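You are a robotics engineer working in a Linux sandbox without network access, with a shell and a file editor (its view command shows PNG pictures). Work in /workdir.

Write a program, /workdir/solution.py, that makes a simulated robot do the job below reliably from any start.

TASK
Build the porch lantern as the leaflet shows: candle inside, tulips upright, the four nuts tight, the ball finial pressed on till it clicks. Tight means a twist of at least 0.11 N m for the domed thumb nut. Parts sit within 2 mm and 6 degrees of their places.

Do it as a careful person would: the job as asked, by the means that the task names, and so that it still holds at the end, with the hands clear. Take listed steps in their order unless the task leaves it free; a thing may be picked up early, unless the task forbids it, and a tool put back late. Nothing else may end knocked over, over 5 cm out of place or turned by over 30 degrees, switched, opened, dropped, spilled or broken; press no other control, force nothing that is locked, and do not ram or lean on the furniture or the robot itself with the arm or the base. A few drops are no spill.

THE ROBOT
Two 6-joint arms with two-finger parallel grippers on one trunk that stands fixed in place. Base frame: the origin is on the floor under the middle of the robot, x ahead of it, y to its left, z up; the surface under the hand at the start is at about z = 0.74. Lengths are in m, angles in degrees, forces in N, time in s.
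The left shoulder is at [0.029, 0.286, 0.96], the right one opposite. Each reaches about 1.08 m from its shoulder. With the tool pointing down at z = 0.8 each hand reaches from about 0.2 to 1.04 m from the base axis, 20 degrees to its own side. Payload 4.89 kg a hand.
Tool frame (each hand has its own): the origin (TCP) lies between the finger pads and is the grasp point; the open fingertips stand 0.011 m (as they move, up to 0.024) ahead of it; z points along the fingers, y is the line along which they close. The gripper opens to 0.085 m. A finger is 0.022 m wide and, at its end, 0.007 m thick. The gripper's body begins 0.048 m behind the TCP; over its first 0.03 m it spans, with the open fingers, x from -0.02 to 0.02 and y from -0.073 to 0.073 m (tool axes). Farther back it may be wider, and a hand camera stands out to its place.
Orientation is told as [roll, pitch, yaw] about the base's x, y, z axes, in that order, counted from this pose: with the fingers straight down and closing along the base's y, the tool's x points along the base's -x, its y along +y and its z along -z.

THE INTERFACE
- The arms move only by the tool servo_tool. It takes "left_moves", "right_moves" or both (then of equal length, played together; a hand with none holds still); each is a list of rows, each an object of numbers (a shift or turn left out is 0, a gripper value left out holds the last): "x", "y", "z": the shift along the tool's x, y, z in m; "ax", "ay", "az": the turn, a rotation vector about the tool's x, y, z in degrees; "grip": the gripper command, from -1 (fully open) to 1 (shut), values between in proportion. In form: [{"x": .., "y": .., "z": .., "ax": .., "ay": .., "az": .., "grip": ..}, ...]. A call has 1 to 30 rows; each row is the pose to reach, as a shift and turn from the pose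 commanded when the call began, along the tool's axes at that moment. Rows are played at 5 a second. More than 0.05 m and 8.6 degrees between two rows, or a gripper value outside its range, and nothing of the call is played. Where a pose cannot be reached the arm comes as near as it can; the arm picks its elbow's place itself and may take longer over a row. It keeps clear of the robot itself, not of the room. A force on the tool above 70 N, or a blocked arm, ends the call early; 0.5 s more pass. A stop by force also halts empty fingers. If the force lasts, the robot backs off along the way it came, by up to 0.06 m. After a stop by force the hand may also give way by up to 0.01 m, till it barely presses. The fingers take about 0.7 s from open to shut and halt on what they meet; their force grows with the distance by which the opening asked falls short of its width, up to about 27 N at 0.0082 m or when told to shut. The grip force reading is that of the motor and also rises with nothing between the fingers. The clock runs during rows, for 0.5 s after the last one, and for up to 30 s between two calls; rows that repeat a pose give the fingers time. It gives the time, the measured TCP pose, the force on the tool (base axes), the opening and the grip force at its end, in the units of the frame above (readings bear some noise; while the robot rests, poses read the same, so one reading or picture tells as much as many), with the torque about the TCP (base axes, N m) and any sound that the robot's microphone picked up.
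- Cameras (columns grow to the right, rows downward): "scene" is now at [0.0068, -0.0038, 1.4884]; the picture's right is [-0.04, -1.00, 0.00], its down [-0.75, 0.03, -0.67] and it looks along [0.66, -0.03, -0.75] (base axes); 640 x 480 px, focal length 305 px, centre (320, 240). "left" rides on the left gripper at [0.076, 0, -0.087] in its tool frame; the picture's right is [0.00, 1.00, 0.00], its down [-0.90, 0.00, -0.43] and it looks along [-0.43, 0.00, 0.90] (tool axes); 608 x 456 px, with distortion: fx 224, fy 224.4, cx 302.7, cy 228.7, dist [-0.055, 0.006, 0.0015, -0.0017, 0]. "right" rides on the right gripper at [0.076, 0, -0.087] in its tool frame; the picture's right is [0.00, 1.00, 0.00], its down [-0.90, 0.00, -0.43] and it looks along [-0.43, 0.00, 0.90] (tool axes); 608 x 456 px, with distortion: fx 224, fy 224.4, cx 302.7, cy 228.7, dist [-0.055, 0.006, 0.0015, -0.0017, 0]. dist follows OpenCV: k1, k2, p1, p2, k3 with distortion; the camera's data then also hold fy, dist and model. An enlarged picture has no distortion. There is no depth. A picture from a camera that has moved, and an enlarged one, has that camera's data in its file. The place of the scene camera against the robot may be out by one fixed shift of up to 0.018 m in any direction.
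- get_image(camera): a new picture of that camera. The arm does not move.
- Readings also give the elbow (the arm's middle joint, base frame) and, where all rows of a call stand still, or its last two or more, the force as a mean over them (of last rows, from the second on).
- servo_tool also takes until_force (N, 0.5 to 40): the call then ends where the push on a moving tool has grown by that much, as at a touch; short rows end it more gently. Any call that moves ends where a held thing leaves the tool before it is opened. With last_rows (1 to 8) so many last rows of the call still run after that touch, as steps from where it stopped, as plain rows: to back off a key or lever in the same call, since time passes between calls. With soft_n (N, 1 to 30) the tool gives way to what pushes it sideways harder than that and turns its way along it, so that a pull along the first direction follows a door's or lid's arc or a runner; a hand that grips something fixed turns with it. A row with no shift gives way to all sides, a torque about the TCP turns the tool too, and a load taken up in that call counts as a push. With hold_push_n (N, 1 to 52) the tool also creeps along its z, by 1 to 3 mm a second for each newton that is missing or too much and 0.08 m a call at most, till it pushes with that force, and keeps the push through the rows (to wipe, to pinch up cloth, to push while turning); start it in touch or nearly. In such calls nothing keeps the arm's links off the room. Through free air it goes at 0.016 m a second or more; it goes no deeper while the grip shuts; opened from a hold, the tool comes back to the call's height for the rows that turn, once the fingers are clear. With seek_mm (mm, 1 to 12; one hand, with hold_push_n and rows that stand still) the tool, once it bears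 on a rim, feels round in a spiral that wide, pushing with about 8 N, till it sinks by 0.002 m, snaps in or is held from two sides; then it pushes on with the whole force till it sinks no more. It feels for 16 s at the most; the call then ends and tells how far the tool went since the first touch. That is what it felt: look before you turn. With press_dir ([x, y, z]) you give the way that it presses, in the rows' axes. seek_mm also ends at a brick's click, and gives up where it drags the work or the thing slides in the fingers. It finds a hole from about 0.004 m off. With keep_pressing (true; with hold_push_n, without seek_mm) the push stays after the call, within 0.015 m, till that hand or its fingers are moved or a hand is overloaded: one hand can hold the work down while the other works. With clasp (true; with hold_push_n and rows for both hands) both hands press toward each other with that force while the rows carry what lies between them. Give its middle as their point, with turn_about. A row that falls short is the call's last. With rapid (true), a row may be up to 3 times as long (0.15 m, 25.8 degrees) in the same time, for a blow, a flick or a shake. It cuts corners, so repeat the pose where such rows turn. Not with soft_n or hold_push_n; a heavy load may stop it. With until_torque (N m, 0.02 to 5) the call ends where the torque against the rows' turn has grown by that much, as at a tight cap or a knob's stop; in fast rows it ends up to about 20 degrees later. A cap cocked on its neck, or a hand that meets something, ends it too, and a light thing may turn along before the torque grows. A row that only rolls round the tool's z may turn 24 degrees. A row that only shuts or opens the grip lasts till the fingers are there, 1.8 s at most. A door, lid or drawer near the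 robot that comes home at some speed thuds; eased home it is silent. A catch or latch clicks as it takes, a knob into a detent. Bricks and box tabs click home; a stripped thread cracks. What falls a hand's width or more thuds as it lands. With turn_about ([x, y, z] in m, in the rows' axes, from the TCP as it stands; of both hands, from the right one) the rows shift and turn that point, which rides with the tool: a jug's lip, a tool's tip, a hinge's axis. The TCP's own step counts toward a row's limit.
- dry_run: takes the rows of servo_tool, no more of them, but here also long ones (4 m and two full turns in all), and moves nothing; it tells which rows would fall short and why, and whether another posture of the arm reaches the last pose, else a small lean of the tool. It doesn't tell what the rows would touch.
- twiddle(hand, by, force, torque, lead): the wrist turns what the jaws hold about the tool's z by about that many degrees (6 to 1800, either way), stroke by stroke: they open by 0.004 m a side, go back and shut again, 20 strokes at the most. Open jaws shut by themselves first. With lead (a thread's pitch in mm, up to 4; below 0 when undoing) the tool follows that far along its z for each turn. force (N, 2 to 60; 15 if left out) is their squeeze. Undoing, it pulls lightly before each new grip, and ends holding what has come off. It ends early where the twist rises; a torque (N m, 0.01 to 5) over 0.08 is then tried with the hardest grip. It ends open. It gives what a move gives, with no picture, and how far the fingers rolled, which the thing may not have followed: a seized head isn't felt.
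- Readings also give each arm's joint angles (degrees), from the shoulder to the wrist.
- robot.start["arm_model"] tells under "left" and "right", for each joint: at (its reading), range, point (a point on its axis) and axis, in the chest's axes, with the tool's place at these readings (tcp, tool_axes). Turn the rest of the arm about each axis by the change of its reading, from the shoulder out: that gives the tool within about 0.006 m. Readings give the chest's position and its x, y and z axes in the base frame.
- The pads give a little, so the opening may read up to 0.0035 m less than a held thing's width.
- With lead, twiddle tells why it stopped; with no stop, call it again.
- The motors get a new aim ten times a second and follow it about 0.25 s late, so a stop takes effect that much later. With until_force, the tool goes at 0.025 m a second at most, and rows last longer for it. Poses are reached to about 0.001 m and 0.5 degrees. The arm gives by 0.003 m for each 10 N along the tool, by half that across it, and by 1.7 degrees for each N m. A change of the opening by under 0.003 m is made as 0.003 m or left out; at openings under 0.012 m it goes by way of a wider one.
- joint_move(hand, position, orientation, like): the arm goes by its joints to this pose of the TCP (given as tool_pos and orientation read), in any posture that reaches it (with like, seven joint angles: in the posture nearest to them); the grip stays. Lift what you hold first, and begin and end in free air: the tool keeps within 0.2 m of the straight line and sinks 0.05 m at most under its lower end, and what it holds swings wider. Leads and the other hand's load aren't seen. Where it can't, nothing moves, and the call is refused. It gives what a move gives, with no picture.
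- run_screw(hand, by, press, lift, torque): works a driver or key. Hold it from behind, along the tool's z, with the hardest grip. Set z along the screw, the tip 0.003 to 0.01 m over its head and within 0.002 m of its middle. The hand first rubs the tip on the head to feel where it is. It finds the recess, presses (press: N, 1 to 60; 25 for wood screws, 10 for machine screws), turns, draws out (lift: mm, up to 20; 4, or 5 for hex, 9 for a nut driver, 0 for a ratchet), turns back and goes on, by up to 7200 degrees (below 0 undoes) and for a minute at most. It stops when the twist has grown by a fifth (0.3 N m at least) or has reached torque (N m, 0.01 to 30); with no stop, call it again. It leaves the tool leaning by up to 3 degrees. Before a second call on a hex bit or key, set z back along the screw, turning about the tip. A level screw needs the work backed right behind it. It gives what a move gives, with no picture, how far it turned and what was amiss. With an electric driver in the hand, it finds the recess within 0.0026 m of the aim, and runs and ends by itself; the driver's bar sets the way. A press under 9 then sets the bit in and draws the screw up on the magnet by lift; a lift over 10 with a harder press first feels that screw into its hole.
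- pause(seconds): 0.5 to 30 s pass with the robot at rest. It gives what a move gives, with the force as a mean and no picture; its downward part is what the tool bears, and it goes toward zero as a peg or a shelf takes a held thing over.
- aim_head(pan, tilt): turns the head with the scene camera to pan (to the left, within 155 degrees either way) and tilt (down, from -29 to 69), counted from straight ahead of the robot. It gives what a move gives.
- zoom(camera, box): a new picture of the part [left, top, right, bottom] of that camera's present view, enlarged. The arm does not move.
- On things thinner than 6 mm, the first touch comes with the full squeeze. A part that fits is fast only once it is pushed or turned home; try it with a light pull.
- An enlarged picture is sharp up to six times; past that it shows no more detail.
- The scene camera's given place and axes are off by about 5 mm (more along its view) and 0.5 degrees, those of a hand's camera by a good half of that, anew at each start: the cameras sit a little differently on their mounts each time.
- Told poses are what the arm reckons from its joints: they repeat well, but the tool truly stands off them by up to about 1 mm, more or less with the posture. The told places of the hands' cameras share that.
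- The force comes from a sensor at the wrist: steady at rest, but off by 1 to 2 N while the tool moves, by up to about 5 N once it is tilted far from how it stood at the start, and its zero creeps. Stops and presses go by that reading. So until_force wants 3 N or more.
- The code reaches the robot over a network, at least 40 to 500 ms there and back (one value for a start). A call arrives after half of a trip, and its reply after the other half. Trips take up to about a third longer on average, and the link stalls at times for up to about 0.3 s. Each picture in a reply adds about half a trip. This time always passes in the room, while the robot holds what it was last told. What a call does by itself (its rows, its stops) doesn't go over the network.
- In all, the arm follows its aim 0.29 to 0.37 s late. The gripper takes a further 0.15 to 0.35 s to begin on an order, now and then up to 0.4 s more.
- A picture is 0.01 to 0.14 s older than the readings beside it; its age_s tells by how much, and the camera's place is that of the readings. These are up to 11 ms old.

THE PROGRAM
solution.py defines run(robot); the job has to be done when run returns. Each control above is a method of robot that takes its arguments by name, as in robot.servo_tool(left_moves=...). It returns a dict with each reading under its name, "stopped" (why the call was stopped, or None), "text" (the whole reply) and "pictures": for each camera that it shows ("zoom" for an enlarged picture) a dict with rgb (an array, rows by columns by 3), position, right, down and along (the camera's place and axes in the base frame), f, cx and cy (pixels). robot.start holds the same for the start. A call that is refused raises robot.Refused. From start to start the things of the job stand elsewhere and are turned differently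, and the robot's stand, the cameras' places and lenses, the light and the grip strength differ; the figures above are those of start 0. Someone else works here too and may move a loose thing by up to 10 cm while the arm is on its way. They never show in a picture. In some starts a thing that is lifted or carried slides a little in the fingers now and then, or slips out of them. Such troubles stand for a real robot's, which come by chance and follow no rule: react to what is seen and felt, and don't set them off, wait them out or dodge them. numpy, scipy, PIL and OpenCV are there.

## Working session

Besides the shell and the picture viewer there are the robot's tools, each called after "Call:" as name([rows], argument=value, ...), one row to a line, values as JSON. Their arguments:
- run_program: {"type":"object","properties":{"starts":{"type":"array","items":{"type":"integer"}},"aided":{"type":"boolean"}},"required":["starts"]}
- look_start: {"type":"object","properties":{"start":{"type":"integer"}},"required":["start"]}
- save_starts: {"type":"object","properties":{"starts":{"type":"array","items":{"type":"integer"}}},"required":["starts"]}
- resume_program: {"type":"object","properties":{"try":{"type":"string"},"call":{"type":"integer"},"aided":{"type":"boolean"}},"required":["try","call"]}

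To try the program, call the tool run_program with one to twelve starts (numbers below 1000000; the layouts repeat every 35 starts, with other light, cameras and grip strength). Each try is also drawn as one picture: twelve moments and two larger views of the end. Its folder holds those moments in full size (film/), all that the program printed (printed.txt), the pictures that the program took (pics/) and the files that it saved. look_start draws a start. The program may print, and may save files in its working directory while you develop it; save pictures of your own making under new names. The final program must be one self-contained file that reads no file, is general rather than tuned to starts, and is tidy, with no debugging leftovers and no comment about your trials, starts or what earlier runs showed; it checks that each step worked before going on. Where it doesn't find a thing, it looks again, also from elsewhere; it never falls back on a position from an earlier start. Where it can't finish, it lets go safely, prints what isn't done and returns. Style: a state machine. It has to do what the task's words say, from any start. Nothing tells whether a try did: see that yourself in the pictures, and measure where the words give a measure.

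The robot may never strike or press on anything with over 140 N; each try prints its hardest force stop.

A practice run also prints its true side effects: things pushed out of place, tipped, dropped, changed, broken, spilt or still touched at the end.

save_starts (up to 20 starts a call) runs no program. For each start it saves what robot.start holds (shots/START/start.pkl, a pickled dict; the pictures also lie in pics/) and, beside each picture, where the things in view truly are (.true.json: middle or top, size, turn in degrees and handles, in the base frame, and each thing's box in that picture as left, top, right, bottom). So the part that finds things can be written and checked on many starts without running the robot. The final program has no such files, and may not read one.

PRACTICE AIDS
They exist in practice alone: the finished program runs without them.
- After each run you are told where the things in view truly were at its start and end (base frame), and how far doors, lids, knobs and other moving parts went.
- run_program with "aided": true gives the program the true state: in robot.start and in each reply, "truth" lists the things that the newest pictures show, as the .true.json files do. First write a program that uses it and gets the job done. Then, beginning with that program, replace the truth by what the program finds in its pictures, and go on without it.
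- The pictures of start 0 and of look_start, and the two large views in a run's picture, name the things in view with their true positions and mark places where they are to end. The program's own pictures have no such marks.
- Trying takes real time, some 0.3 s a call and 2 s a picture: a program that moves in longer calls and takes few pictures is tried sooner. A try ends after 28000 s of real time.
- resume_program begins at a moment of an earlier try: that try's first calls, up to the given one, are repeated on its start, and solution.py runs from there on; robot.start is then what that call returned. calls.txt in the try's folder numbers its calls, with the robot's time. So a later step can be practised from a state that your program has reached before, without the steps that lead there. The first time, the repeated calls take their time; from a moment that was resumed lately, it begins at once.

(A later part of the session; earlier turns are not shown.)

```bash
cd /workdir; cat src/g_plan.py
```

```text
# ---------------------------------------------------------------- grips and places

SEAT = PLATE - RECESS
POST_TOP = SEAT + POST_LENGTH
DECK = POST_TOP + FRAME_THICKNESS
BACK = 50.0         # the last, straight stretch of the way to a part
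POKE_GAP = 18.0     # from a part to the middle of the fingers that come down to push it


@dataclass(eq=False)
class Slot:
    shape: Shape
    T: np.ndarray       # the part's seat in the base's frame
    entry: float        # how far over its seat the part first meets the lantern
    sunk: float = 2.5   # a part that gets down to this height has found its place


def leaflet_order():
    """The steps of the leaflet; each is a list of places that may be filled in any order."""
    all_round = lambda shape, T, *depths: [Slot(shape, level(0, 0, 0, 90 * k) @ T, *depths) for k in range(4)]
    return [[Slot(HOLDER, level(0, 0, SEAT), RECESS, 1.6)],
            [Slot(CANDLE, level(0, 0, SEAT + 2.8), 15)],
            all_round(POST, level(50, 50, SEAT), ROD_TOP - SEAT, 1.6),
            all_round(PANEL, level(0, 50, PLATE), POST_TOP - PLATE, 7.0),
            [Slot(FRAME, level(0, 0, POST_TOP), ROD_TOP - POST_TOP)],
            all_round(NUT, level(50, 50, DECK), ROD_TOP - DECK, 7.5),
            [Slot(ROOF, level(0, 0, DECK - 8), 8, 3.5)],
            [Slot(FINIAL, level(0, 0, DECK - 8 + 53.2), 9.0, 7.0)]]


@dataclass
class Hold:
    """Where the fingers take a kind of part."""
    width: float
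    gape: float         # the opening on the way in and out
    height: float       # where the fingers' middle line crosses the part's axis
    depth: float        # how far the fingertips reach past that point
    least_depth: float
    leans: tuple = (0, 15, 30)      # of the fingers to the part's axis, for fitting it; above 0 the camera is low
    aside: tuple = (0,)


HOLDS = {HOLDER: Hold(43.8, 60, 14, 8, 2), CANDLE: Hold(38, 54, 36, 14, 3, (0, 15)),
         POST: Hold(22.2, 36, 104, 20, 1.5, (0, 15, 30, -15, -30)),
         PANEL: Hold(5.2, 20, 100, 20, 8, (0, 15, 30, 45, -15, -30)),
         FRAME: Hold(35, 50, 10, 16, 5, (0,), (49.5, -49.5)), NUT: Hold(16.2, 27, 10, 7, 0.5, (0,)),
         ROOF: Hold(17.9, 32, 50, 9, 4), FINIAL: Hold(21, 32, 18.5, 9, 3.5)}


@dataclass
class Grip:
    T: np.ndarray       # the tool's pose in the part's frame
    width: float        # 0 if the fingers stay shut, to push the part
    gape: float
    give: float = 0.0   # how much narrower the part may get by turning between the fingers
    square: "Grip" = None       # what the grip becomes when the fingers have tipped the part up, in line with them


def grips(thing, floor, *leans):
    """Ways to take a part as it rests, with the fingertips just off the floor."""
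    hold, round_grip = HOLDS[thing.shape], thing.shape.spin == 0 or thing.shape is ROOF
    any_side = thing.head_down or (round_grip and thing.tilt < 45)
    spins = range(0, 360, 15 if any_side else 180 if thing.shape is PANEL else 90)
    out = []
    for lean, spin, aside in itertools.product(leans, spins, hold.aside):
        axes = upright(spin) @ turn(Y, -lean)
        across, closing, along = (thing.T[:3, :3] @ axes)[2]
        if along > -0.35 or abs(closing) > 0.45:
            continue
        height, cosine, sine = hold.height, np.cos(np.radians(lean)), abs(np.sin(np.radians(lean)))
        for _ in range(2):
            centre = turn(Z, spin) @ (0, aside, height)
            room = apply(thing.T, centre)[2] - floor - 1.0 - 11 * abs(across) - (hold.width / 2 + 7) * abs(closing)
            depth = min(hold.depth - (11 * sine if thing.shape is ROOF else 0), room / -along)
            if abs(lean) < 75 and thing.shape is not FRAME:
                height = max(hold.height, 1.0 + depth * cosine + 11 * sine)
        if depth >= hold.least_depth:
            out.append(Grip(pose(centre + (depth - fingertip(hold.width)) * axes[:, 2], axes), hold.width, hold.gape))
    return out


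def end_grips(thing, floor):
    """Ways to take a small lying part by its two ends."""
    out, length = [], 2 * thing.shape.middle[2]
    ways = ((0, 0), (20, 0), (-20, 0), (38, 0), (-38, 0), (0, 6), (0, -6))
    for (lean, aside), side in itertools.product(ways, (-90, 90)):
        axes = upright(thing.heading + side) @ turn(Y, -lean)
        depth = (thing.middle[2] - floor - 1.0 - 11 * abs(axes[2, 0])) / -axes[2, 2]
        T = pose(thing.middle + axes @ (aside, 0, depth - fingertip(length)), axes)
        if depth >= 2.0:
            out.append(Grip(inverse(thing.T) @ T, length, length + 13))
    return out


def nips(thing, floor):
    """Ways to catch a small part with the very ends of the fingers: too weak to carry it, enough to draw it."""
    out, hold, lying = [], HOLDS[thing.shape], 45 < thing.tilt < 135
    by_ends, by_sides = (thing.middle, 2 * thing.shape.middle[2]), (apply(thing.T, hold.height * Z), hold.width)
    for side, lean in itertools.product(range(0, 360, 90 if lying else 30), (0, 18, -18, 33, -33)):
        point, width = by_ends if lying and side % 180 else by_sides
        axes = upright(thing.heading + side) @ turn(Y, lean)
        corner = axes @ (-9.5 * np.sign(round(axes[2, 0], 3)), 0, fingertip(width))
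        height = floor + 1.0 + 1.5 * abs(axes[2, 0])
        if height < point[2]:
            out.append(Grip(inverse(thing.T) @ pose((*point[:2], height) - corner, axes), width, width + 11))
    return out


def squeezes(thing, floor):
    """Ways to shut the fingers on a small part however it lies, so that it turns square to them."""
    out, corners = [], apply(thing.T, thing.shape.corners) - thing.middle
    for yaw, lean, aside in itertools.product(range(0, 360, 10), (0, 20, -20), (0, 3.5, -3.5, 7, -7)):
        axes = upright(yaw) @ turn(Y, lean)
        low, high = np.sort(corners @ axes[:, 1])[[0, -1]]
        middle, width = thing.middle + axes @ (aside, (low + high) / 2, 0), high - low
        depth = (middle[2] - floor - 1.3 - 11 * abs(axes[2, 0])) / -axes[2, 2]
        if depth > 2.5:
            T = pose(middle + (depth - fingertip(width)) * axes[:, 2], axes)
            out.append(Grip(inverse(thing.T) @ T, width, width + 9, max(width - HOLDS[thing.shape].width, 0)))
    return out


def pinches(thing, floor):
    """Ways to take a panel by any edge or corner; where it lies flat, with the fingers slanting down at it."""
    out, hold = [], HOLDS[PANEL]
    places = ((0, 0), (0, 0.55), (0, -0.55), (45, 0), (-45, 0), (45, 1), (-45, -1))
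    for edge, (lean, aside), spin in itertools.product(range(0, 360, 90), places, (0, 180)):
        rim = PANEL.middle + np.ptp(PANEL.corners, axis=0) / 2 * (turn(Y, edge) @ (aside, 0, 1))
        axes = turn(Y, edge + lean) @ upright(spin)
        square = Grip(pose(rim + (hold.depth - fingertip(hold.width)) * axes[:, 2], axes), hold.width, hold.gape)
        _, closing, along = (thing.T[:3, :3] @ axes)[2]
        out += [square] * bool(along < -0.3)
        for slant in (12, 24, 32, 40) if abs(closing) > 0.8 and (aside or not lean) else ():
            slanted, depth = axes @ turn(X, slant * np.sign(closing)), 15 if lean else 11
            gape = hold.width + 6 + depth * np.tan(np.radians(slant))
            middle = rim + depth / 2 * axes[:, 2] + slanted @ (0, 1.5 * np.sign(closing), depth / 2 - fingertip(gape))
            if (thing.T[:3, :3] @ slanted)[2, 2] < -0.3:
                out.append(Grip(pose(middle, slanted), hold.width, gape, square=square))
    return out


def tipping(thing, grip):
    """The poses of a panel, and of the tool, while the lower finger tips it up about its far edge."""
    far = PANEL.corners[np.argmax(PANEL.corners @ grip.square.T[:3, 2])]
    tools = [blend(grip.T, grip.square.T, share) for share in np.linspace(0, 1, 9)[1:]]
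    turned = [(thing.T @ grip.T)[:3, :3] @ tool[:3, :3].T for tool in tools]
    parts = [pose(apply(thing.T, far) - axes @ far, axes) for axes in turned]
    return parts, [part @ tool for part, tool in zip(parts, tools)]


def askew(grip):
    """How far the fingers are from coming straight down on the part's top."""
    return angle_between((grip.square or grip).T[:3, 2], -Z)


def pokes(thing, floor, way):
    """Ways to set the shut fingers down behind a small part, to push it along a way."""
    out, heading = [], math.degrees(math.atan2(way[1], way[0]))
    behind = thing.middle - (POKE_GAP + ((thing.middle - apply(thing.T, thing.shape.corners)) @ way).max()) * way
    for yaw, lean, aside in itertools.product((0, 90, 180, 270), (0, 25, -25, 40, -40), (0, 4, -4)):
        axes = turn(way, lean) @ upright(heading + yaw)
        lowest = floor + 1.5 + 11 * abs(axes[2, 0]) + 7.5 * abs(axes[2, 1])
        for height in (lowest, thing.middle[2] + 3.5)[:1 if lean else 2]:
            tip = np.r_[(behind + aside * cross(Z, way))[:2], height]
            if lowest <= height < thing.middle[2] + 4:
                out.append(Grip(inverse(thing.T) @ pose(tip - fingertip(0) * axes[:, 2], axes), 0, 0))
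    return out


def sliding(arm, start, ways):
    """Those of the ways to grip a standing panel to which the parted fingers can slide from a pose."""
    follows = lambda T: T[:3, 1] @ start[:3, 1] > 0 and all(arm.links(P) for P in arm.line(T, 30, start))
    return lambda thing, *how: [grip for grip in ways(thing, *how) if follows(thing.T @ grip.T)]


def spun(shape, T, step=15):
    """All the poses that put a part in the same place."""
    return [T @ level(0, 0, 0, spin) for spin in range(0, 360, shape.spin or step)]


@dataclass
class Plan:
    arm: Arm
    thing: Thing
    grip: Grip
    goal: np.ndarray        # the part's pose when it is let go
    slot: Slot = None       # None if the part is only moved, to be taken anew
    worth: float = 0.0
    drawn: bool = False     # whether it stays just over the bench all the way


class Planner:
    """Chooses the arm, the grip and the way to put a part, so that nothing is touched."""

    def __init__(self, station, thing, things=None):
        self.station, self.bench, self.thing, self.hold = station, station.bench, thing, HOLDS[thing.shape]
        things, room = things or self.bench.things(thing), self.bench.room()
        self.things, self.room = Bodies(things), Bodies(room)
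        idle = {station.other(arm): arm.parts(arm.home) for arm in station.arms}
        self.idle = {arm: Bodies(parts) for arm, parts in idle.items()}
        self.all = {arm: Bodies(things + room + parts) for arm, parts in idle.items()}

    def ease(self, arm, grip, part, back=0.0):
        """How well a hand keeps clear at the part, on its way there and while it lifts the part; None if it doesn't."""
        T, bottom = part @ grip.T, Thing(self.thing.shape, part).bottom
        hand = lambda P, sweep=None: Bodies(arm.hand(P, grip.gape), sweep)
        if hand(T).clearance(self.room, 0.3, 0.3) < 0.3 or hand(T).clearance(self.things, 1.0, 1.0) < 1.0:
            return None
        rise, raised = max(self.bench.skyline() + 16 - bottom, 30) * Z, shifted(T, 6 * Z)
        space = hand(raised, rise).clearance(self.things, 10.0, 2.0)
        if back and T[2, 2] > -0.999:
            space = hand(raised, -back * T[:3, 2]).clearance(self.things, space, 2.0)
            space = hand(moved(T, z=-back), rise).clearance(self.things, space, 2.0)
        if space < 2.0:
            return None
        for P in [T, shifted(T, rise), shifted(T, 0.35 * rise)] + [moved(T, z=-back)] * bool(back):
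            links = arm.links(P)
            if links is None or arm.shuns(P) or Bodies(links + [(WRIST, P)]).clearance(self.all[arm], 16, 16) < 16:
                return None
            if hand(P).clearance(self.idle[arm], 16, 16) < 16:
                return None
        roll, reach = abs(arm.chain.solve(T)[0][5]), norm((T[:3, 3] - arm.chain.points[0])[:2])
        across = max(0.0, arm.sign * (self.bench.mat[1, 3] - T[1, 3]))
        return space - roll / 120 - reach / 200 - across / 50

    def takes(self, arms, ways, *leans, at=None):
        """Those of the ways to grip the part that are clear, with their worth, the best first."""
        thing, out, top = self.thing if at is None else Thing(self.thing.shape, at), [], self.bench.mat[2, 3]
        for floor in sorted(set(self.bench.floor(thing.middle + circle(25, 0, count=8)))) + [top + PLATE + 1]:
            if floor <= top or (not out and (thing.bottom > top + 14 or 10 < thing.tilt < 87)):
                for arm, grip in itertools.product(arms, ways(thing, floor, *leans)):
                    ease = self.ease(arm, grip, thing.T, BACK)
                    if ease is not None:
                        out.append((ease + (top - floor) / 8 - grip.give, arm, grip))
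        return sorted(out, key=lambda take: -take[0])

    def puts(self, arm, grip, goals):
        """The part's goal poses that are clear for a grip, with their worth, the best first."""
        eases = [(self.ease(arm, grip, goal), goal) for goal in goals]
        return sorted((put for put in eases if put[0] is not None), key=lambda put: -put[0])

    def fitting(self, arms, slot, ways=grips, at=None):
        """A plan that takes the part straight to its slot."""
        if at is None and self.thing.tilt > 40:
            return None
        best = None
        for lean in self.hold.leans:
            plans = []
            for ease, arm, grip in self.takes(arms, ways, lean, at=at):
                if len(plans) < 8 and (slot.shape.spin or all(plan.arm is not arm for plan in plans)):
                    for more, goal in self.puts(arm, grip, spun(slot.shape, self.bench.base @ slot.T))[:1]:
                        plans.append(Plan(arm, self.thing, grip, goal, slot, ease + more - abs(lean) / 3))
            best = max(filter(None, plans + [best]), key=lambda plan: plan.worth, default=None)
            if best and best.worth > 5:
                break
        return best

    def raising_leans(self):
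        """The leans with which a lying part can be stood up, the best first."""
        return (-65, -72) if self.thing.shape is ROOF else (-55, -62, 40, -48, -68, 33)

    def setting_down(self, arm, grip, tilt, slot=None):
        """A pose on a free spot of the mat in which a held part can be left, and taken again for its next move."""
        shape, arms, makeshift = self.thing.shape, self.station.arms, None
        fingertips = Bodies([(fingers(round(grip.gape)), resting(shape, tilt, 0) @ grip.T)]).low[:, 2].min()
        lift = np.clip(1 - fingertips, 0, 5) if tilt and shape in SMALL else 0.0
        next_lean = tilt if shape is FINIAL and tilt > 100 else self.raising_leans()[0] if tilt else 0
        for spot in self.bench.free_spots(self.thing, tilt):
            rests = [shifted(resting(shape, tilt, heading, lift=lift), spot) for heading in range(0, 360, 30)]
            for ease, goal in self.puts(arm, grip, rests):
                again = self.takes(arms, grips, next_lean, at=goal)
                if again and again[0][0] > 0:
                    if tilt or slot is None or self.fitting(arms, slot, at=goal):
                        return ease, goal
                    makeshift = makeshift or (ease, goal)
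                    break
        return makeshift

    def standing(self, arm, grip):
        """A pose in which a held panel stands on an edge on a free spot, so that it can be gripped nearer to its top."""
        tilt = next(tilt for tilt in (0, 90, -90, 180) if (resting(PANEL, tilt, 0) @ grip.T)[2, 2] < -0.6)
        for spot in self.bench.free_spots(self.thing, tilt):
            rests = [shifted(resting(PANEL, tilt, heading), spot) for heading in range(0, 360, 30)]
            for ease, goal in self.puts(arm, grip, rests):
                better = lambda *how: [g for g in pinches(*how) if askew(g) < max(askew(grip) - 40, 1)]
                if self.takes([arm], sliding(arm, goal @ grip.T, better), at=goal):
                    return ease, goal
        return None

    def righting(self, arms, ways=pinches):
        """A plan that takes a fallen panel by a free edge, and stands it up as near to upright as that allows."""
        cost = lambda ease, arm, grip: askew(grip) / 10 + grip.gape / 2 + 10 * bool(grip.square) - ease
        for ease, arm, grip in sorted(self.takes(arms, ways), key=lambda take: cost(*take))[:12]:
            if not grip.square or self.puts(arm, grip.square, tipping(self.thing, grip)[0][-1:]):
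                put = self.standing(arm, grip.square or grip)
                if put:
                    return Plan(arm, self.thing, grip, put[1], None, ease + put[0] - 100)
        return None

    def moves(self):
        """The leans with which the part may be taken to be moved, each with the tilt that it is then left in."""
        if self.thing.tilt < 40:
            return [((0, 15, -15, 30, -30), 0.0)]
        lying = LYING.get(self.thing.shape, 90.0)
        moves = [((lean,), 0.0) for lean in self.raising_leans()]
        moves += [((lean, -lean), lying) for lean in (90, 75, 105, 120, 135)]
        moves += [((lean, -lean), lean - 45) for lean in (150, 165, 180) if self.thing.head_down]
        return moves + [((), lying)] * (self.thing.shape in SMALL)

    def is_shut_in(self, at=None):
        return not any(self.takes(self.station.arms, grips, *leans, at=at) for leans, _ in self.moves())

    def staging(self, arms, slot):
        """A plan that stands the part up on a free spot or, where it is too cramped for that, moves it there."""
        for rank, (leans, tilt) in enumerate(self.moves()):
            for ease, arm, grip in self.takes(arms, grips if leans else end_grips, *leans)[:4]:
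                put = self.setting_down(arm, grip, tilt, slot)
                if put:
                    return Plan(arm, self.thing, grip, put[1], None, ease + put[0] - 100 - 3 * rank)
        return None

    def escapes(self, distances):
        """Shifts along the bench that bring a small part to where there is more room, the best first."""
        thing, bench = self.thing, self.bench
        ways = np.concatenate([circle(1, 0) @ bench.mat[:3, :3].T, circle(1, 0, count=4) @ bench.base[:3, :3].T])
        shifts = np.concatenate([distance * ways for distance in distances])
        shifts = shifts[np.argsort(-bench.room_at(thing.middle + shifts, thing))]
        body = lambda sweep: Bodies([(thing.shape.solids, thing.T)], sweep).clearance(self.things, 1.0)
        return [shift for shift in shifts if thing.shape in SMALL and body(shift) > body(None) - 1][:20]

    def can_slide(self, arm, grip, start, shift):
        """Whether the hand keeps clear while it takes the part along the bench."""
        hand = Bodies(arm.hand(start @ grip.T, grip.width), shift)
        return hand.clearance(self.things, 0.5) >= 0.5 and hand.clearance(self.room, 0.2) >= 0.2 \
            and bool(self.puts(arm, grip, [shifted(start, shift)]))

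    def clears_edge(self, arm, grip, margin):
        """Whether the fingers keep a margin to the mat's edge as they come down beside it."""
        hand = Bodies(arm.hand(shifted(self.thing.T @ grip.T, margin * Z), grip.gape))
        return hand.clearance(self.room, margin) >= margin

    def draws(self, arms):
        """Plans that draw a small part along the bench or up onto the mat, one for each way, the safest first."""
        thing, floor = self.thing, self.bench.floor
        shifts = dict(enumerate(self.escapes((20, 35, 55))))
        for margin, ways in itertools.product((1.5, 0) if shifts else (), (nips, squeezes)):
            takes = [take for take in self.takes(arms, ways) if self.clears_edge(*take[1:], margin)]
            for (k, shift), (ease, arm, grip) in itertools.product(list(shifts.items()), takes[:24]):
                start = shifted(thing.T, (floor(thing.middle + shift) - floor(thing.middle)) * Z)
                if k in shifts and start[2, 3] >= thing.T[2, 3] and self.can_slide(arm, grip, start, shift):
                    yield Plan(arm, thing, grip, shifted(start, shifts.pop(k)), None, ease - 200, True)

    def freeing(self, arms):
        """A plan that draws a small part to where the fingers can get round it."""
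        return next((plan for plan in self.draws(arms) if not self.is_shut_in(plan.goal)), None)

    def pushing(self, arms):
        """A plan that pushes a small part out of a place where it can't even be drawn from."""
        thing, floor = self.thing, self.bench.floor
        for shift in self.escapes((45, 70, 95)):
            inland = apply(inverse(self.bench.mat), thing.middle + shift)[0] > -MAT_HALF[0] + 30 or shift[0] > 0
            if inland and floor(thing.middle + shift) == floor(thing.middle):
                for ease, arm, grip in self.takes(arms, pokes, unit(shift)):
                    if self.can_slide(arm, grip, thing.T, shift):
                        return Plan(arm, thing, grip, shifted(thing.T, shift), None, ease - 300, True)
        return None

    def plan(self, arms, slot=None):
        plan = slot and self.fitting(arms, slot)
        plan = plan or (self.righting(arms) if self.thing.shape is PANEL else self.staging(arms, slot))
        if plan is None and self.thing.shape is POST and self.thing.tilt > 60:
            self.thing.T = end_over_end(POST, self.thing.T)
            plan = self.staging(arms, slot)
        return plan or self.freeing(arms) or next(self.draws(arms), None) or self.pushing(arms)
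```

```bash
cd /workdir; cat src/h_job.py
```

```text
# ---------------------------------------------------------------- the job

TOUCH, FIRM = 4.0, 10.0     # N
PRESS = 32.0                # N, the most that the finial is pressed with
PITCH = 0.8                 # of the rods' thread
TIGHT, SNUG, AMPLE = 0.11, 0.13, 0.15       # N m: the twist that a nut needs, the one aimed at, and the most tried
SETBACKS = 12               # that are put up with for one place of the lantern
FEELERS = np.array([(0, 0), (0, 0), (1, 0), (-1, 0), (0, 1), (0, -1), (1.8, 0), (-1.8, 0)])     # in the tool's x, y


class Job:
    """The state machine. Each state is a method that returns the next one, or None at the end."""

    def __init__(self, robot):
        self.station = Station(robot)
        self.bench = self.station.bench
        self.steps = leaflet_order()
        self.slot = self.plan = None
        self.views = []         # close pictures of the part that is about to be taken
        self.approaches = 0     # times that it lay otherwise than the fingers had come for it
        self.clearings = 0      # times that a part was moved away from the lantern before its turn
        self.setbacks = 0       # troubles since a part was last fitted
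        self.misses = 0         # times that the held part has missed its place
        self.hunts = 0          # searches since a part was last lost or fitted
        self.proud = 0.0        # how far over its seat the part at hand was last seen
        self.fast = False       # whether the nut at hand is tight, or the finial has clicked

    def advance(self, state):
        try:
            return state()
        except (Trouble, ArithmeticError, LookupError, ValueError, cv2.error) as trouble:
            log(f"{state.__name__}: {trouble}")
            note("" if isinstance(trouble, Trouble) else "EXCEPTION " + traceback.format_exc())
            self.setbacks += 1
            if state in (self.abort, self.finish):
                return self.report
            return self.abort if self.setbacks > SETBACKS + 3 else self.recover

    @property
    def arm(self):
        return self.plan.arm

    @property
    def held(self):
        """The part in the hand, where it is now."""
        return Thing(self.arm.held.shape, self.arm.T @ self.arm.held.T)

    def survey(self):
        self.station.find_mat()
        self.station.survey()
        return self.choose

    def choose(self):
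        """Picks the next place to fill, and a part that is handy for it and least needed for the others."""
        self.steps = [step for step in self.steps if step]
        if not self.steps or self.setbacks > SETBACKS:
            return self.finish
        self.slot = max(self.steps[0], key=lambda slot: (self.bench.base @ slot.T)[0, 3])
        things = [thing for thing in self.bench.loose if thing.shape is self.slot.shape]
        if self.bench.lost or not things:
            return self.hunt
        if self.clearing():
            return self.locate
        arms, planners = self.station.arms, [Planner(self.station, thing) for thing in things]
        plans = list(filter(None, (planner.plan(arms, self.slot) for planner in planners)))
        if not plans:
            self.station.unbar()
            self.bench.lose(things[0])
            self.plan = None
            raise Trouble(f"no way to take a {self.slot.shape.name}")
        uses = {planner.thing: sum(bool(planner.fitting(arms, slot)) for slot in self.steps[0] if slot is not self.slot)
                for planner in planners}
        leaning = [plan for plan in plans if plan.thing.shape is PANEL and plan.thing.tilt > 5]
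        self.plan, self.misses = max(leaning or plans, key=lambda plan: plan.worth - 10 * uses[plan.thing]), 0
        return self.locate

    def clearing(self):
        """Plans to move a small part that the lantern would shut in as it grows; tells whether there is one."""
        station, bench = self.station, self.bench
        for thing in bench.near_lantern() if self.slot.shape not in SMALL and self.clearings < 8 else ():
            if Planner(station, thing, bench.foreseen()).is_shut_in():
                planner = Planner(station, thing)
                self.plan = planner.staging(station.arms, None) or planner.freeing(station.arms)
                if self.plan:
                    self.clearings += 1
                    return True
        return False

    def hunt(self):
        """Looks for missing parts: round where they were last seen, and then all over the bench."""
        station, bench = self.station, self.bench
        if bench.lost:
            spot = bench.lost.pop().middle * (1, 1, 0) + bench.mat[2, 3] * Z
            views = station.overviews(spot, 190, (0, 110 * np.sign(spot[1] - bench.base[1, 3])))
            places = lambda shape: bench.around(spot, 150, step_for(shape))
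        else:
            self.hunts += 1
            if self.hunts > 4:
                return self.finish
            yaw = (0, 100, -100, 50)[self.hunts - 1]
            views = [view for x, y in itertools.product((-90, 90), (-330, -110, 110, 330))
                     for view in station.overviews(apply(bench.mat, (x, y, 0)), 170, (yaw,))]
            places = lambda shape: bench.everywhere(step_for(shape), 120)
        bench.verify(views)
        for shape in KIT:
            bench.search(views, shape, places(shape), True, PLAUSIBLE if shape in SMALL or self.hunts > 2 else SURE)
        bench.lost = [thing for thing in bench.lost if bench.missing(thing.shape)]
        return self.choose

    def locate(self):
        """Measures the part from above, with the hand that is to take it."""
        station, arm, thing = self.station, self.station.employ(self.arm), self.plan.thing
        yaw = yaw_of(thing.T @ self.plan.grip.T) + 180 - yaw_of(self.bench.mat)
        self.views, self.approaches = station.peer(arm, thing, yaw), 0
        if self.views:
            station.measure(self.views, thing)
        return self.approach

    def approach(self):
        """Brings the fingers just before the part and measures it again; if it lies otherwise, they come anew."""
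        station, arm, thing = self.station, self.arm, self.plan.thing
        plan = Planner(station, thing).plan([arm], self.slot if self.slot.shape is thing.shape else None)
        if plan is None:
            raise Trouble(f"no way to take the {thing.shape.name}")
        self.plan, planned, take = plan, thing.T, thing.T @ plan.grip.T
        note("plan", "fit" if plan.slot else "stage", desc(plan.grip.T), desc(take), plan.worth)
        arm.set_opening(plan.grip.gape)
        station.travel(arm, moved(take, z=-BACK))
        self.views = station.measure(self.views[-2:] + [arm.look(around(thing, 10))], thing)
        if not thing.shape.spin:
            thing.T = pose(thing.T[:3, 3], swing(planned[:3, 2], thing.T[:3, 2]) @ planned[:3, :3])
        distance, angle = gap(take, thing.T @ plan.grip.T)
        if distance < 5 and angle < 12:
            return self.grasp
        self.approaches += 1
        if self.approaches == 3:
            raise Trouble(f"the {thing.shape.name} keeps shifting")
        return self.approach

    def grasp(self):
        arm, thing, grip = self.arm, self.plan.thing, self.plan.grip
        take = thing.T @ grip.T
        arm.settle(moved(take, z=-BACK), 0.8)
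        near = moved(take, z=-4)
        touched = arm.play(arm.line(near, 4.5) + arm.line(take, 1.5, near) + [take], until_force=TOUCH)
        note("met" if touched else "free", desc(inverse(take) @ arm.T))
        if touched and gap(arm.T, take)[0] > 2.5:
            arm.barred.append(take)
            raise Trouble(f"the fingers met something on the way to the {thing.shape.name}")
        if not grip.width:
            return self.push
        if grip.square:
            parts, tools = tipping(thing, grip)
            arm.follow(tools + tools[-1:])
            thing.T, self.plan.grip = parts[-1], grip.square
        arm.shut_on(grip.width)
        note("grasp", arm.read("grip_force"), arm.opening, grip.width, arm.force, desc(inverse(take) @ arm.T))
        self.take_over()
        return self.draw if self.plan.drawn else self.lift

    def take_over(self):
        """Makes sure that the fingers hold the part, and counts it as held from now on."""
        arm, thing = self.arm, self.plan.thing
        if not self.gripping():
            raise Trouble(f"the fingers missed the {thing.shape.name}")
        self.bench.loose.remove(thing)
        arm.taken = inverse(arm.T) @ thing.T
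        arm.held = Thing(thing.shape, arm.taken)

    def draw(self):
        """Draws the gripped part along the bench, to where there is more room round it."""
        shift = (self.plan.goal - self.held.T)[:3, 3]
        self.arm.go(shifted(self.arm.T, (shift[2] + 1) * Z), 4)
        self.arm.go(shifted(self.arm.T, shift * (1, 1, 0)), 4)
        return self.leave

    def push(self):
        """Pushes the part along the bench with the shut fingers, and then looks where it has rolled."""
        arm, thing = self.arm, self.plan.thing
        arm.play(arm.line(shifted(arm.T, (self.plan.goal - thing.T)[:3, 3] * (1, 1, 0)), 4), until_force=TOUCH)
        arm.rise(50)
        thing.T = self.plan.goal
        self.bench.lose(thing)
        self.setbacks += 1
        return self.choose

    def lift(self):
        self.arm.go(shifted(self.arm.T, 30 * Z), 10)
        self.station.measure_held(self.arm)
        if self.has_slid() and (self.plan.slot or self.arm.held.shape is not PANEL):
            return self.put_back
        return self.carry if self.plan.slot else self.set_down

    def put_back(self):
        """Lowers a part that has slid far down in the fingers to where it was, to take it anew."""
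        arm, was = self.arm, self.plan.thing.T
        drop = self.held.T[2, 3] - was[2, 3]
        arm.play(arm.line(shifted(arm.T, -(drop + 5) * Z), 1.2), until_force=TOUCH)
        if self.held.T[2, 3] > was[2, 3] + 12:
            arm.go(shifted(arm.T, 20 * Z), 10)
            return self.carry if self.plan.slot else self.set_down
        self.plan.goal = was
        return self.leave

    def gripping(self):
        return -3.5 - self.plan.grip.give < self.arm.opening - self.plan.grip.width < 2.5

    def has_slid(self):
        """Whether the part has slid or swung so far in the fingers that it is worth taking it anew."""
        distance, angle = gap(inverse(self.arm.taken), self.plan.grip.T)
        return (distance > 8 or angle * self.arm.held.shape.radius > 160) and self.setbacks < SETBACKS / 2

    def planner(self):
        """A planner for the part in the hand, and the grip that it now has."""
        grip = self.plan.grip
        return Planner(self.station, self.held), Grip(inverse(self.arm.held.T), grip.width, grip.gape)

    def carry(self):
        (planner, grip), slot = self.planner(), self.slot
        puts = planner.puts(self.arm, grip, spun(slot.shape, self.bench.base @ slot.T))
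        if not puts:
            raise Trouble(f"no way to put the {slot.shape.name}")
        self.plan.goal = inverse(self.bench.base) @ puts[0][1]
        clear = self.bench.skyline() - (self.bench.base @ slot.T)[2, 3]
        if not self.station.try_travel(self.arm, self.over_seat(clear + 28)):
            self.station.travel(self.arm, self.over_seat(clear + 15))
        return self.align

    def over_seat(self, height):
        """The tool pose that has the held part at a height over its seat."""
        feeler = self.arm.T[:3, :2] @ FEELERS[self.misses % len(FEELERS)] * (1, 1, 0)
        return shifted(self.bench.base @ self.plan.goal, height * Z + feeler) @ inverse(self.arm.held.T)

    def height(self):
        return float(self.held.T[2, 3] - (self.bench.base @ self.slot.T)[2, 3])

    def align(self):
        """Looks at the part and its place together, until the part hangs right over it."""
        arm, slot = self.arm, self.slot
        for _ in range(5):
            self.station.measure_both(arm, slot.T[:3, 3] + slot.entry * Z)
            if slot.shape is PANEL and self.has_slid():
                return self.set_aside
            goal, over = self.over_seat(slot.entry + 5), self.height() - slot.entry
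            aside, angle = norm((self.held.T - goal @ arm.held.T)[:2, 3]), gap(arm.T, goal)[1]
            note("align", aside, angle, over)
            if over > 50:
                arm.settle(self.over_seat(self.height()), 1.5)
                arm.go(self.over_seat(slot.entry + 25), 12)
                continue
            if over < 3:
                arm.go(shifted(arm.T, (6 - over) * Z))
            arm.settle(goal, 0.4)
            if aside < 2.5 and angle < 1.5:
                return self.insert
        raise Trouble(f"the {slot.shape.name} could not be lined up")

    def lower(self, force, *stretches):
        """Lowers the held part through (height over its seat, step) till it meets a force; tells whether it did."""
        poses, start = [], self.arm.T
        for height, step in stretches:
            if self.over_seat(height)[2, 3] < start[2, 3]:
                poses += self.arm.line(self.over_seat(height), step, start)
                start = poses[-1]
        stop = self.arm.play(poses + [start], until_force=force)
        note("lower", bool(stop), round(self.height(), 2), self.arm.force, self.arm.read("torque"))
        return bool(stop)

    def insert(self):
        """Feels the part into its place; if it lands on a rim, it goes up again to be lined up anew."""
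        slot = self.slot
        self.arm.heard, self.fast, engaged = "", False, slot.entry - 12
        if engaged > 6:
            if not self.lower(TOUCH, (engaged, 1.6)) or self.height() < engaged + 6:
                for _ in range(3):
                    if self.height() > slot.sunk and self.gripping():
                        self.lower(FIRM, (5, 5.0), (-4, 1.5))
        elif self.lower(TOUCH, (-4, 1.2)) and slot.shape is NUT and slot.sunk < self.height() < slot.entry - 0.5:
            self.lower(FIRM, (-4, 1.2))
        if not self.gripping():
            return self.release
        if self.height() > slot.sunk:
            return self.missed
        return {NUT: self.run_down, FINIAL: self.press}.get(slot.shape, self.release)

    def missed(self):
        arm, slot = self.arm, self.slot
        self.misses += 1
        if self.misses % len(FEELERS) == 0:
            raise Trouble(f"the {slot.shape.name} sticks {self.height():.1f} mm over its seat")
        arm.go(shifted(arm.T, (slot.entry + 8 - self.height()) * Z), 8)
        return self.align

    def twist(self, angle, torque, lead=0.0):
        """Turns the nut between the fingers, and tells whether it has stood the torque."""
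        reply = self.arm.call("twiddle", hand=self.arm.side, by=angle, force=27, torque=torque, lead=lead)
        note("twiddle", angle, torque, reply["fingers rolled"], reply["strokes"], reply["stopped"])
        return "torque asked" in (reply["stopped"] or "")

    def run_down(self):
        """Runs the nut down its rod, until it bears on the frame."""
        self.arm.held = None
        for _ in range(4):
            if self.twist(1800, SNUG, PITCH):
                break
        return self.release

    def tighten(self):
        """Turns the nut on until the wrist feels that it is tight."""
        self.straddle(0.0)
        felt = 0.0
        for angle in (30, 90, 270, 720):
            if felt < SNUG:
                self.twist(angle, AMPLE)
                felt = max(felt, self.strain())
        log(f"the nut stands {felt:.2f} N m")
        self.fast = felt >= TIGHT
        self.setbacks += not self.fast
        return self.release

    def strain(self):
        """Turns the nut in small steps with the hardest grip, and tells the greatest twist felt."""
        arm, felt = self.arm, []
        start, idle = arm.T, arm.read("torque")[2]
        arm.shut_on(self.plan.grip.width)
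        for angle in range(3, 31, 3):
            arm.play([start @ level(0, 0, 0, angle)] * 2)
            felt.append(arm.read("torque")[2])
            if felt[-1] - idle > AMPLE:
                break
        note("strain", arm.read("grip_force"), idle, np.array(felt))
        arm.set_opening(self.plan.grip.gape)
        note("unloaded", arm.read("torque")[2])
        return max(felt) - (idle + arm.read("torque")[2]) / 2

    def ease_off(self):
        """Turns a nut that has stuck high on its rod back a little, to run it down anew."""
        self.setbacks += 1
        self.straddle(self.proud)
        self.twist(-200, 2 * AMPLE, -PITCH)
        return self.run_down

    def straddle(self, height):
        """Brings the open fingers round the nut on its rod, closing across the lantern's diagonal if they can."""
        arm, seat = self.arm, shifted(self.bench.base @ self.slot.T, height * Z)
        grip = grips(Thing(NUT, seat), seat[2, 3], 0)[0].T
        takes = [seat @ level(0, 0, 0, yaw) @ grip for yaw in (45, 225, 135, 315)]
        for take in sorted(takes[:2], key=lambda T: gap(T, arm.T)[1]) + takes[2:]:
            solved = arm.chain.solve(take)
            if solved and abs(solved[0][5]) < 135 and self.station.try_travel(arm, shifted(take, 33 * Z)):
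                self.station.find_lantern(arm, self.slot)
                take = shifted(take, (self.bench.base @ self.slot.T - seat)[:3, 3] * (1, 1, 0))
                arm.settle(shifted(take, 20 * Z), 0.4)
                if not arm.play(arm.line(take, 3.0) + [take], until_force=TOUCH):
                    return
        raise Trouble("no way to get round the nut")

    def press(self):
        """Pushes the finial on, as far as the fingers' hold on it allows."""
        self.lower(PRESS, (-6, 0.6))
        self.fast = self.arm.clicked
        return self.release

    def push_home(self):
        """Presses on the finial with the shut fingers till it clicks."""
        arm, seat = self.arm, self.bench.base @ self.slot.T
        crown = Thing(FINIAL, seat).top
        axes = swing(arm.T[:3, 2], -Z) @ arm.T[:3, :3]
        at = lambda height: pose((*seat[:2, 3], crown + fingertip(0) + height), axes)
        arm.set_opening(0)
        self.station.travel(arm, at(22))
        arm.settle(at(14), 0.6)
        pressed = arm.play(arm.line(at(-14), 1.0), until_force=PRESS)
        note("push", pressed, arm.heard, arm.T[2, 3] - at(0)[2, 3])
        self.fast = arm.clicked or bool(pressed)
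        self.setbacks += not self.fast
        arm.go(at(25), 8)
        return self.release

    def let_go(self):
        arm = self.arm
        arm.set_opening(self.plan.grip.gape)
        arm.held = None
        arm.rise(50)

    def release(self):
        self.let_go()
        return self.check

    def check(self):
        """Looks whether the part sits in its place; if it doesn't, it is taken anew."""
        bench, slot, shape = self.bench, self.slot, self.slot.shape
        best = self.station.measure_fitted(self.arm, slot)
        off = inverse(bench.base @ slot.T) @ best.T
        self.proud, in_line = off[2, 3], norm(off[:2, 3]) < 3.0 and angle_between(off[:3, 2], Z) < 5
        if best.merit < 0.3:
            bench.lose(Thing(shape, bench.base @ slot.T))
            raise Trouble(f"the {shape.name} is not in its place")
        if shape in SMALL and in_line and self.proud < slot.sunk and not self.fast:
            if self.setbacks > SETBACKS:
                return self.finish
            return self.push_home if shape is FINIAL else self.tighten if self.proud < 2.0 else self.ease_off
        if not in_line or self.proud > 3.5:
            bench.add(shape, best.T)
            raise Trouble(f"the {shape.name} does not sit right")
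        bench.fitted.append(Thing(shape, slot.T))
        self.steps[0].remove(slot)
        self.setbacks = self.hunts = 0
        self.station.unbar()
        log(f"fitted a {shape.name}")
        return self.choose

    def set_down(self):
        """Leaves the held part on a free spot of the mat, to be taken anew."""
        arm, goal = self.arm, self.plan.goal
        above = lambda height: shifted(goal, height * Z) @ inverse(arm.held.T)
        self.station.travel(arm, above(25))
        self.station.measure_held(arm)
        arm.go(above(6), 8)
        arm.play(arm.line(above(-12), 0.8), until_force=3.0)
        note("down", self.held.bottom - self.bench.mat[2, 3], arm.force)
        return self.leave

    def leave(self):
        shape = self.arm.held.shape
        self.plan.thing = self.bench.add(shape, unspun(shape, self.plan.goal))
        self.setbacks += 0.5
        if shape is PANEL and self.setbacks < SETBACKS:
            return self.regrip
        self.let_go()
        return self.choose

    def regrip(self):
        """Takes a standing panel anew without letting it topple: the fingers part a little and slide along it."""
        arm, thing = self.arm, self.plan.thing
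        planner = Planner(self.station, thing)
        self.plan = planner.fitting([arm], self.slot, sliding(arm, arm.T, grips)) \
            or planner.righting([arm], sliding(arm, arm.T, pinches)) or self.plan
        arm.set_opening(13)
        arm.held = None
        arm.go(thing.T @ self.plan.grip.T, 6)
        arm.shut_on(self.plan.grip.width)
        self.station.measure([arm.look(around(thing, 14))], thing)
        thing.T = shifted(thing.T, (self.bench.floor(thing.middle) - thing.bottom) * Z)
        self.take_over()
        return self.lift

    def recover(self):
        """Brings the working hand up and clear, and looks at what has become of things."""
        station, bench = self.station, self.bench
        if not bench.surveyed:
            return self.survey
        if self.plan is None:
            return self.choose
        arm, spot = self.arm, self.plan.thing.middle
        if arm.held and self.gripping():
            again = self.plan.slot and int(self.setbacks) % 2 and self.setbacks <= SETBACKS
            return self.retry if again else self.set_aside
        if arm.held:
            spot = self.held.middle
            bench.lose(self.held)
            arm.held = None
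        elif self.setbacks > 2:
            arm.barred.append(self.plan.thing.T @ self.plan.grip.T)
        if arm.T[2, 3] < bench.skyline() + 40:
            arm.set_opening(max(arm.opening, self.plan.grip.gape))
            arm.play(arm.line(shifted(arm.T, (bench.skyline() + 45 - arm.T[2, 3]) * Z), 12))
        self.plan = None
        if not bench.lost:
            bench.verify(station.overviews(spot * (1, 1, 0) + bench.mat[2, 3] * Z, 190, (0,)))
        return self.choose

    def raise_load(self):
        self.arm.go(shifted(self.arm.T, max(self.bench.skyline() + 30 - self.held.bottom, 5) * Z), 8)

    def retry(self):
        """Looks round, and goes on with the part that is still in the hand."""
        self.raise_load()
        view = self.arm.look(apply(self.bench.base, rectangle(200, 200, 0)))
        view.blockers.append((self.arm.held.shape.solids, self.held.T, 2.0))
        self.bench.verify([view])
        return self.carry

    def set_aside(self):
        """Finds a spot for the part that is still in the hand."""
        self.raise_load()
        (planner, grip), shape = self.planner(), self.arm.held.shape
        puts = (planner.setting_down(self.arm, grip, tilt) for tilt in (0.0, LYING.get(shape, 90.0)))
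        put = planner.standing(self.arm, grip) if shape is PANEL else next(filter(None, puts), None)
        if put is None:
            raise Trouble(f"no room to set the {shape.name} down")
        self.plan.goal, self.plan.slot = put[1], None
        return self.set_down

    def abort(self):
        """Lowers whatever is still in a hand till it rests on something, and lets it go."""
        for arm in self.station.arms:
            if arm.held:
                drop = Thing(arm.held.shape, arm.T @ arm.held.T).bottom - self.bench.mat[2, 3] + MAT_THICKNESS
                arm.play(arm.line(shifted(arm.T, -drop * Z), 4.0), until_force=TOUCH)
                self.let_go()
        return self.finish

    def finish(self):
        for arm in self.station.arms if self.bench.mat is not None else ():
            self.station.park(arm)
        return self.report

    def report(self):
        undone = [slot.shape.name for step in self.steps for slot in step]
        log("not done: " + ", ".join(undone) if undone else "the lantern is built")


def run(robot):
    job = Job(robot)
    state = job.survey
    while state:
        state = job.advance(state)
```

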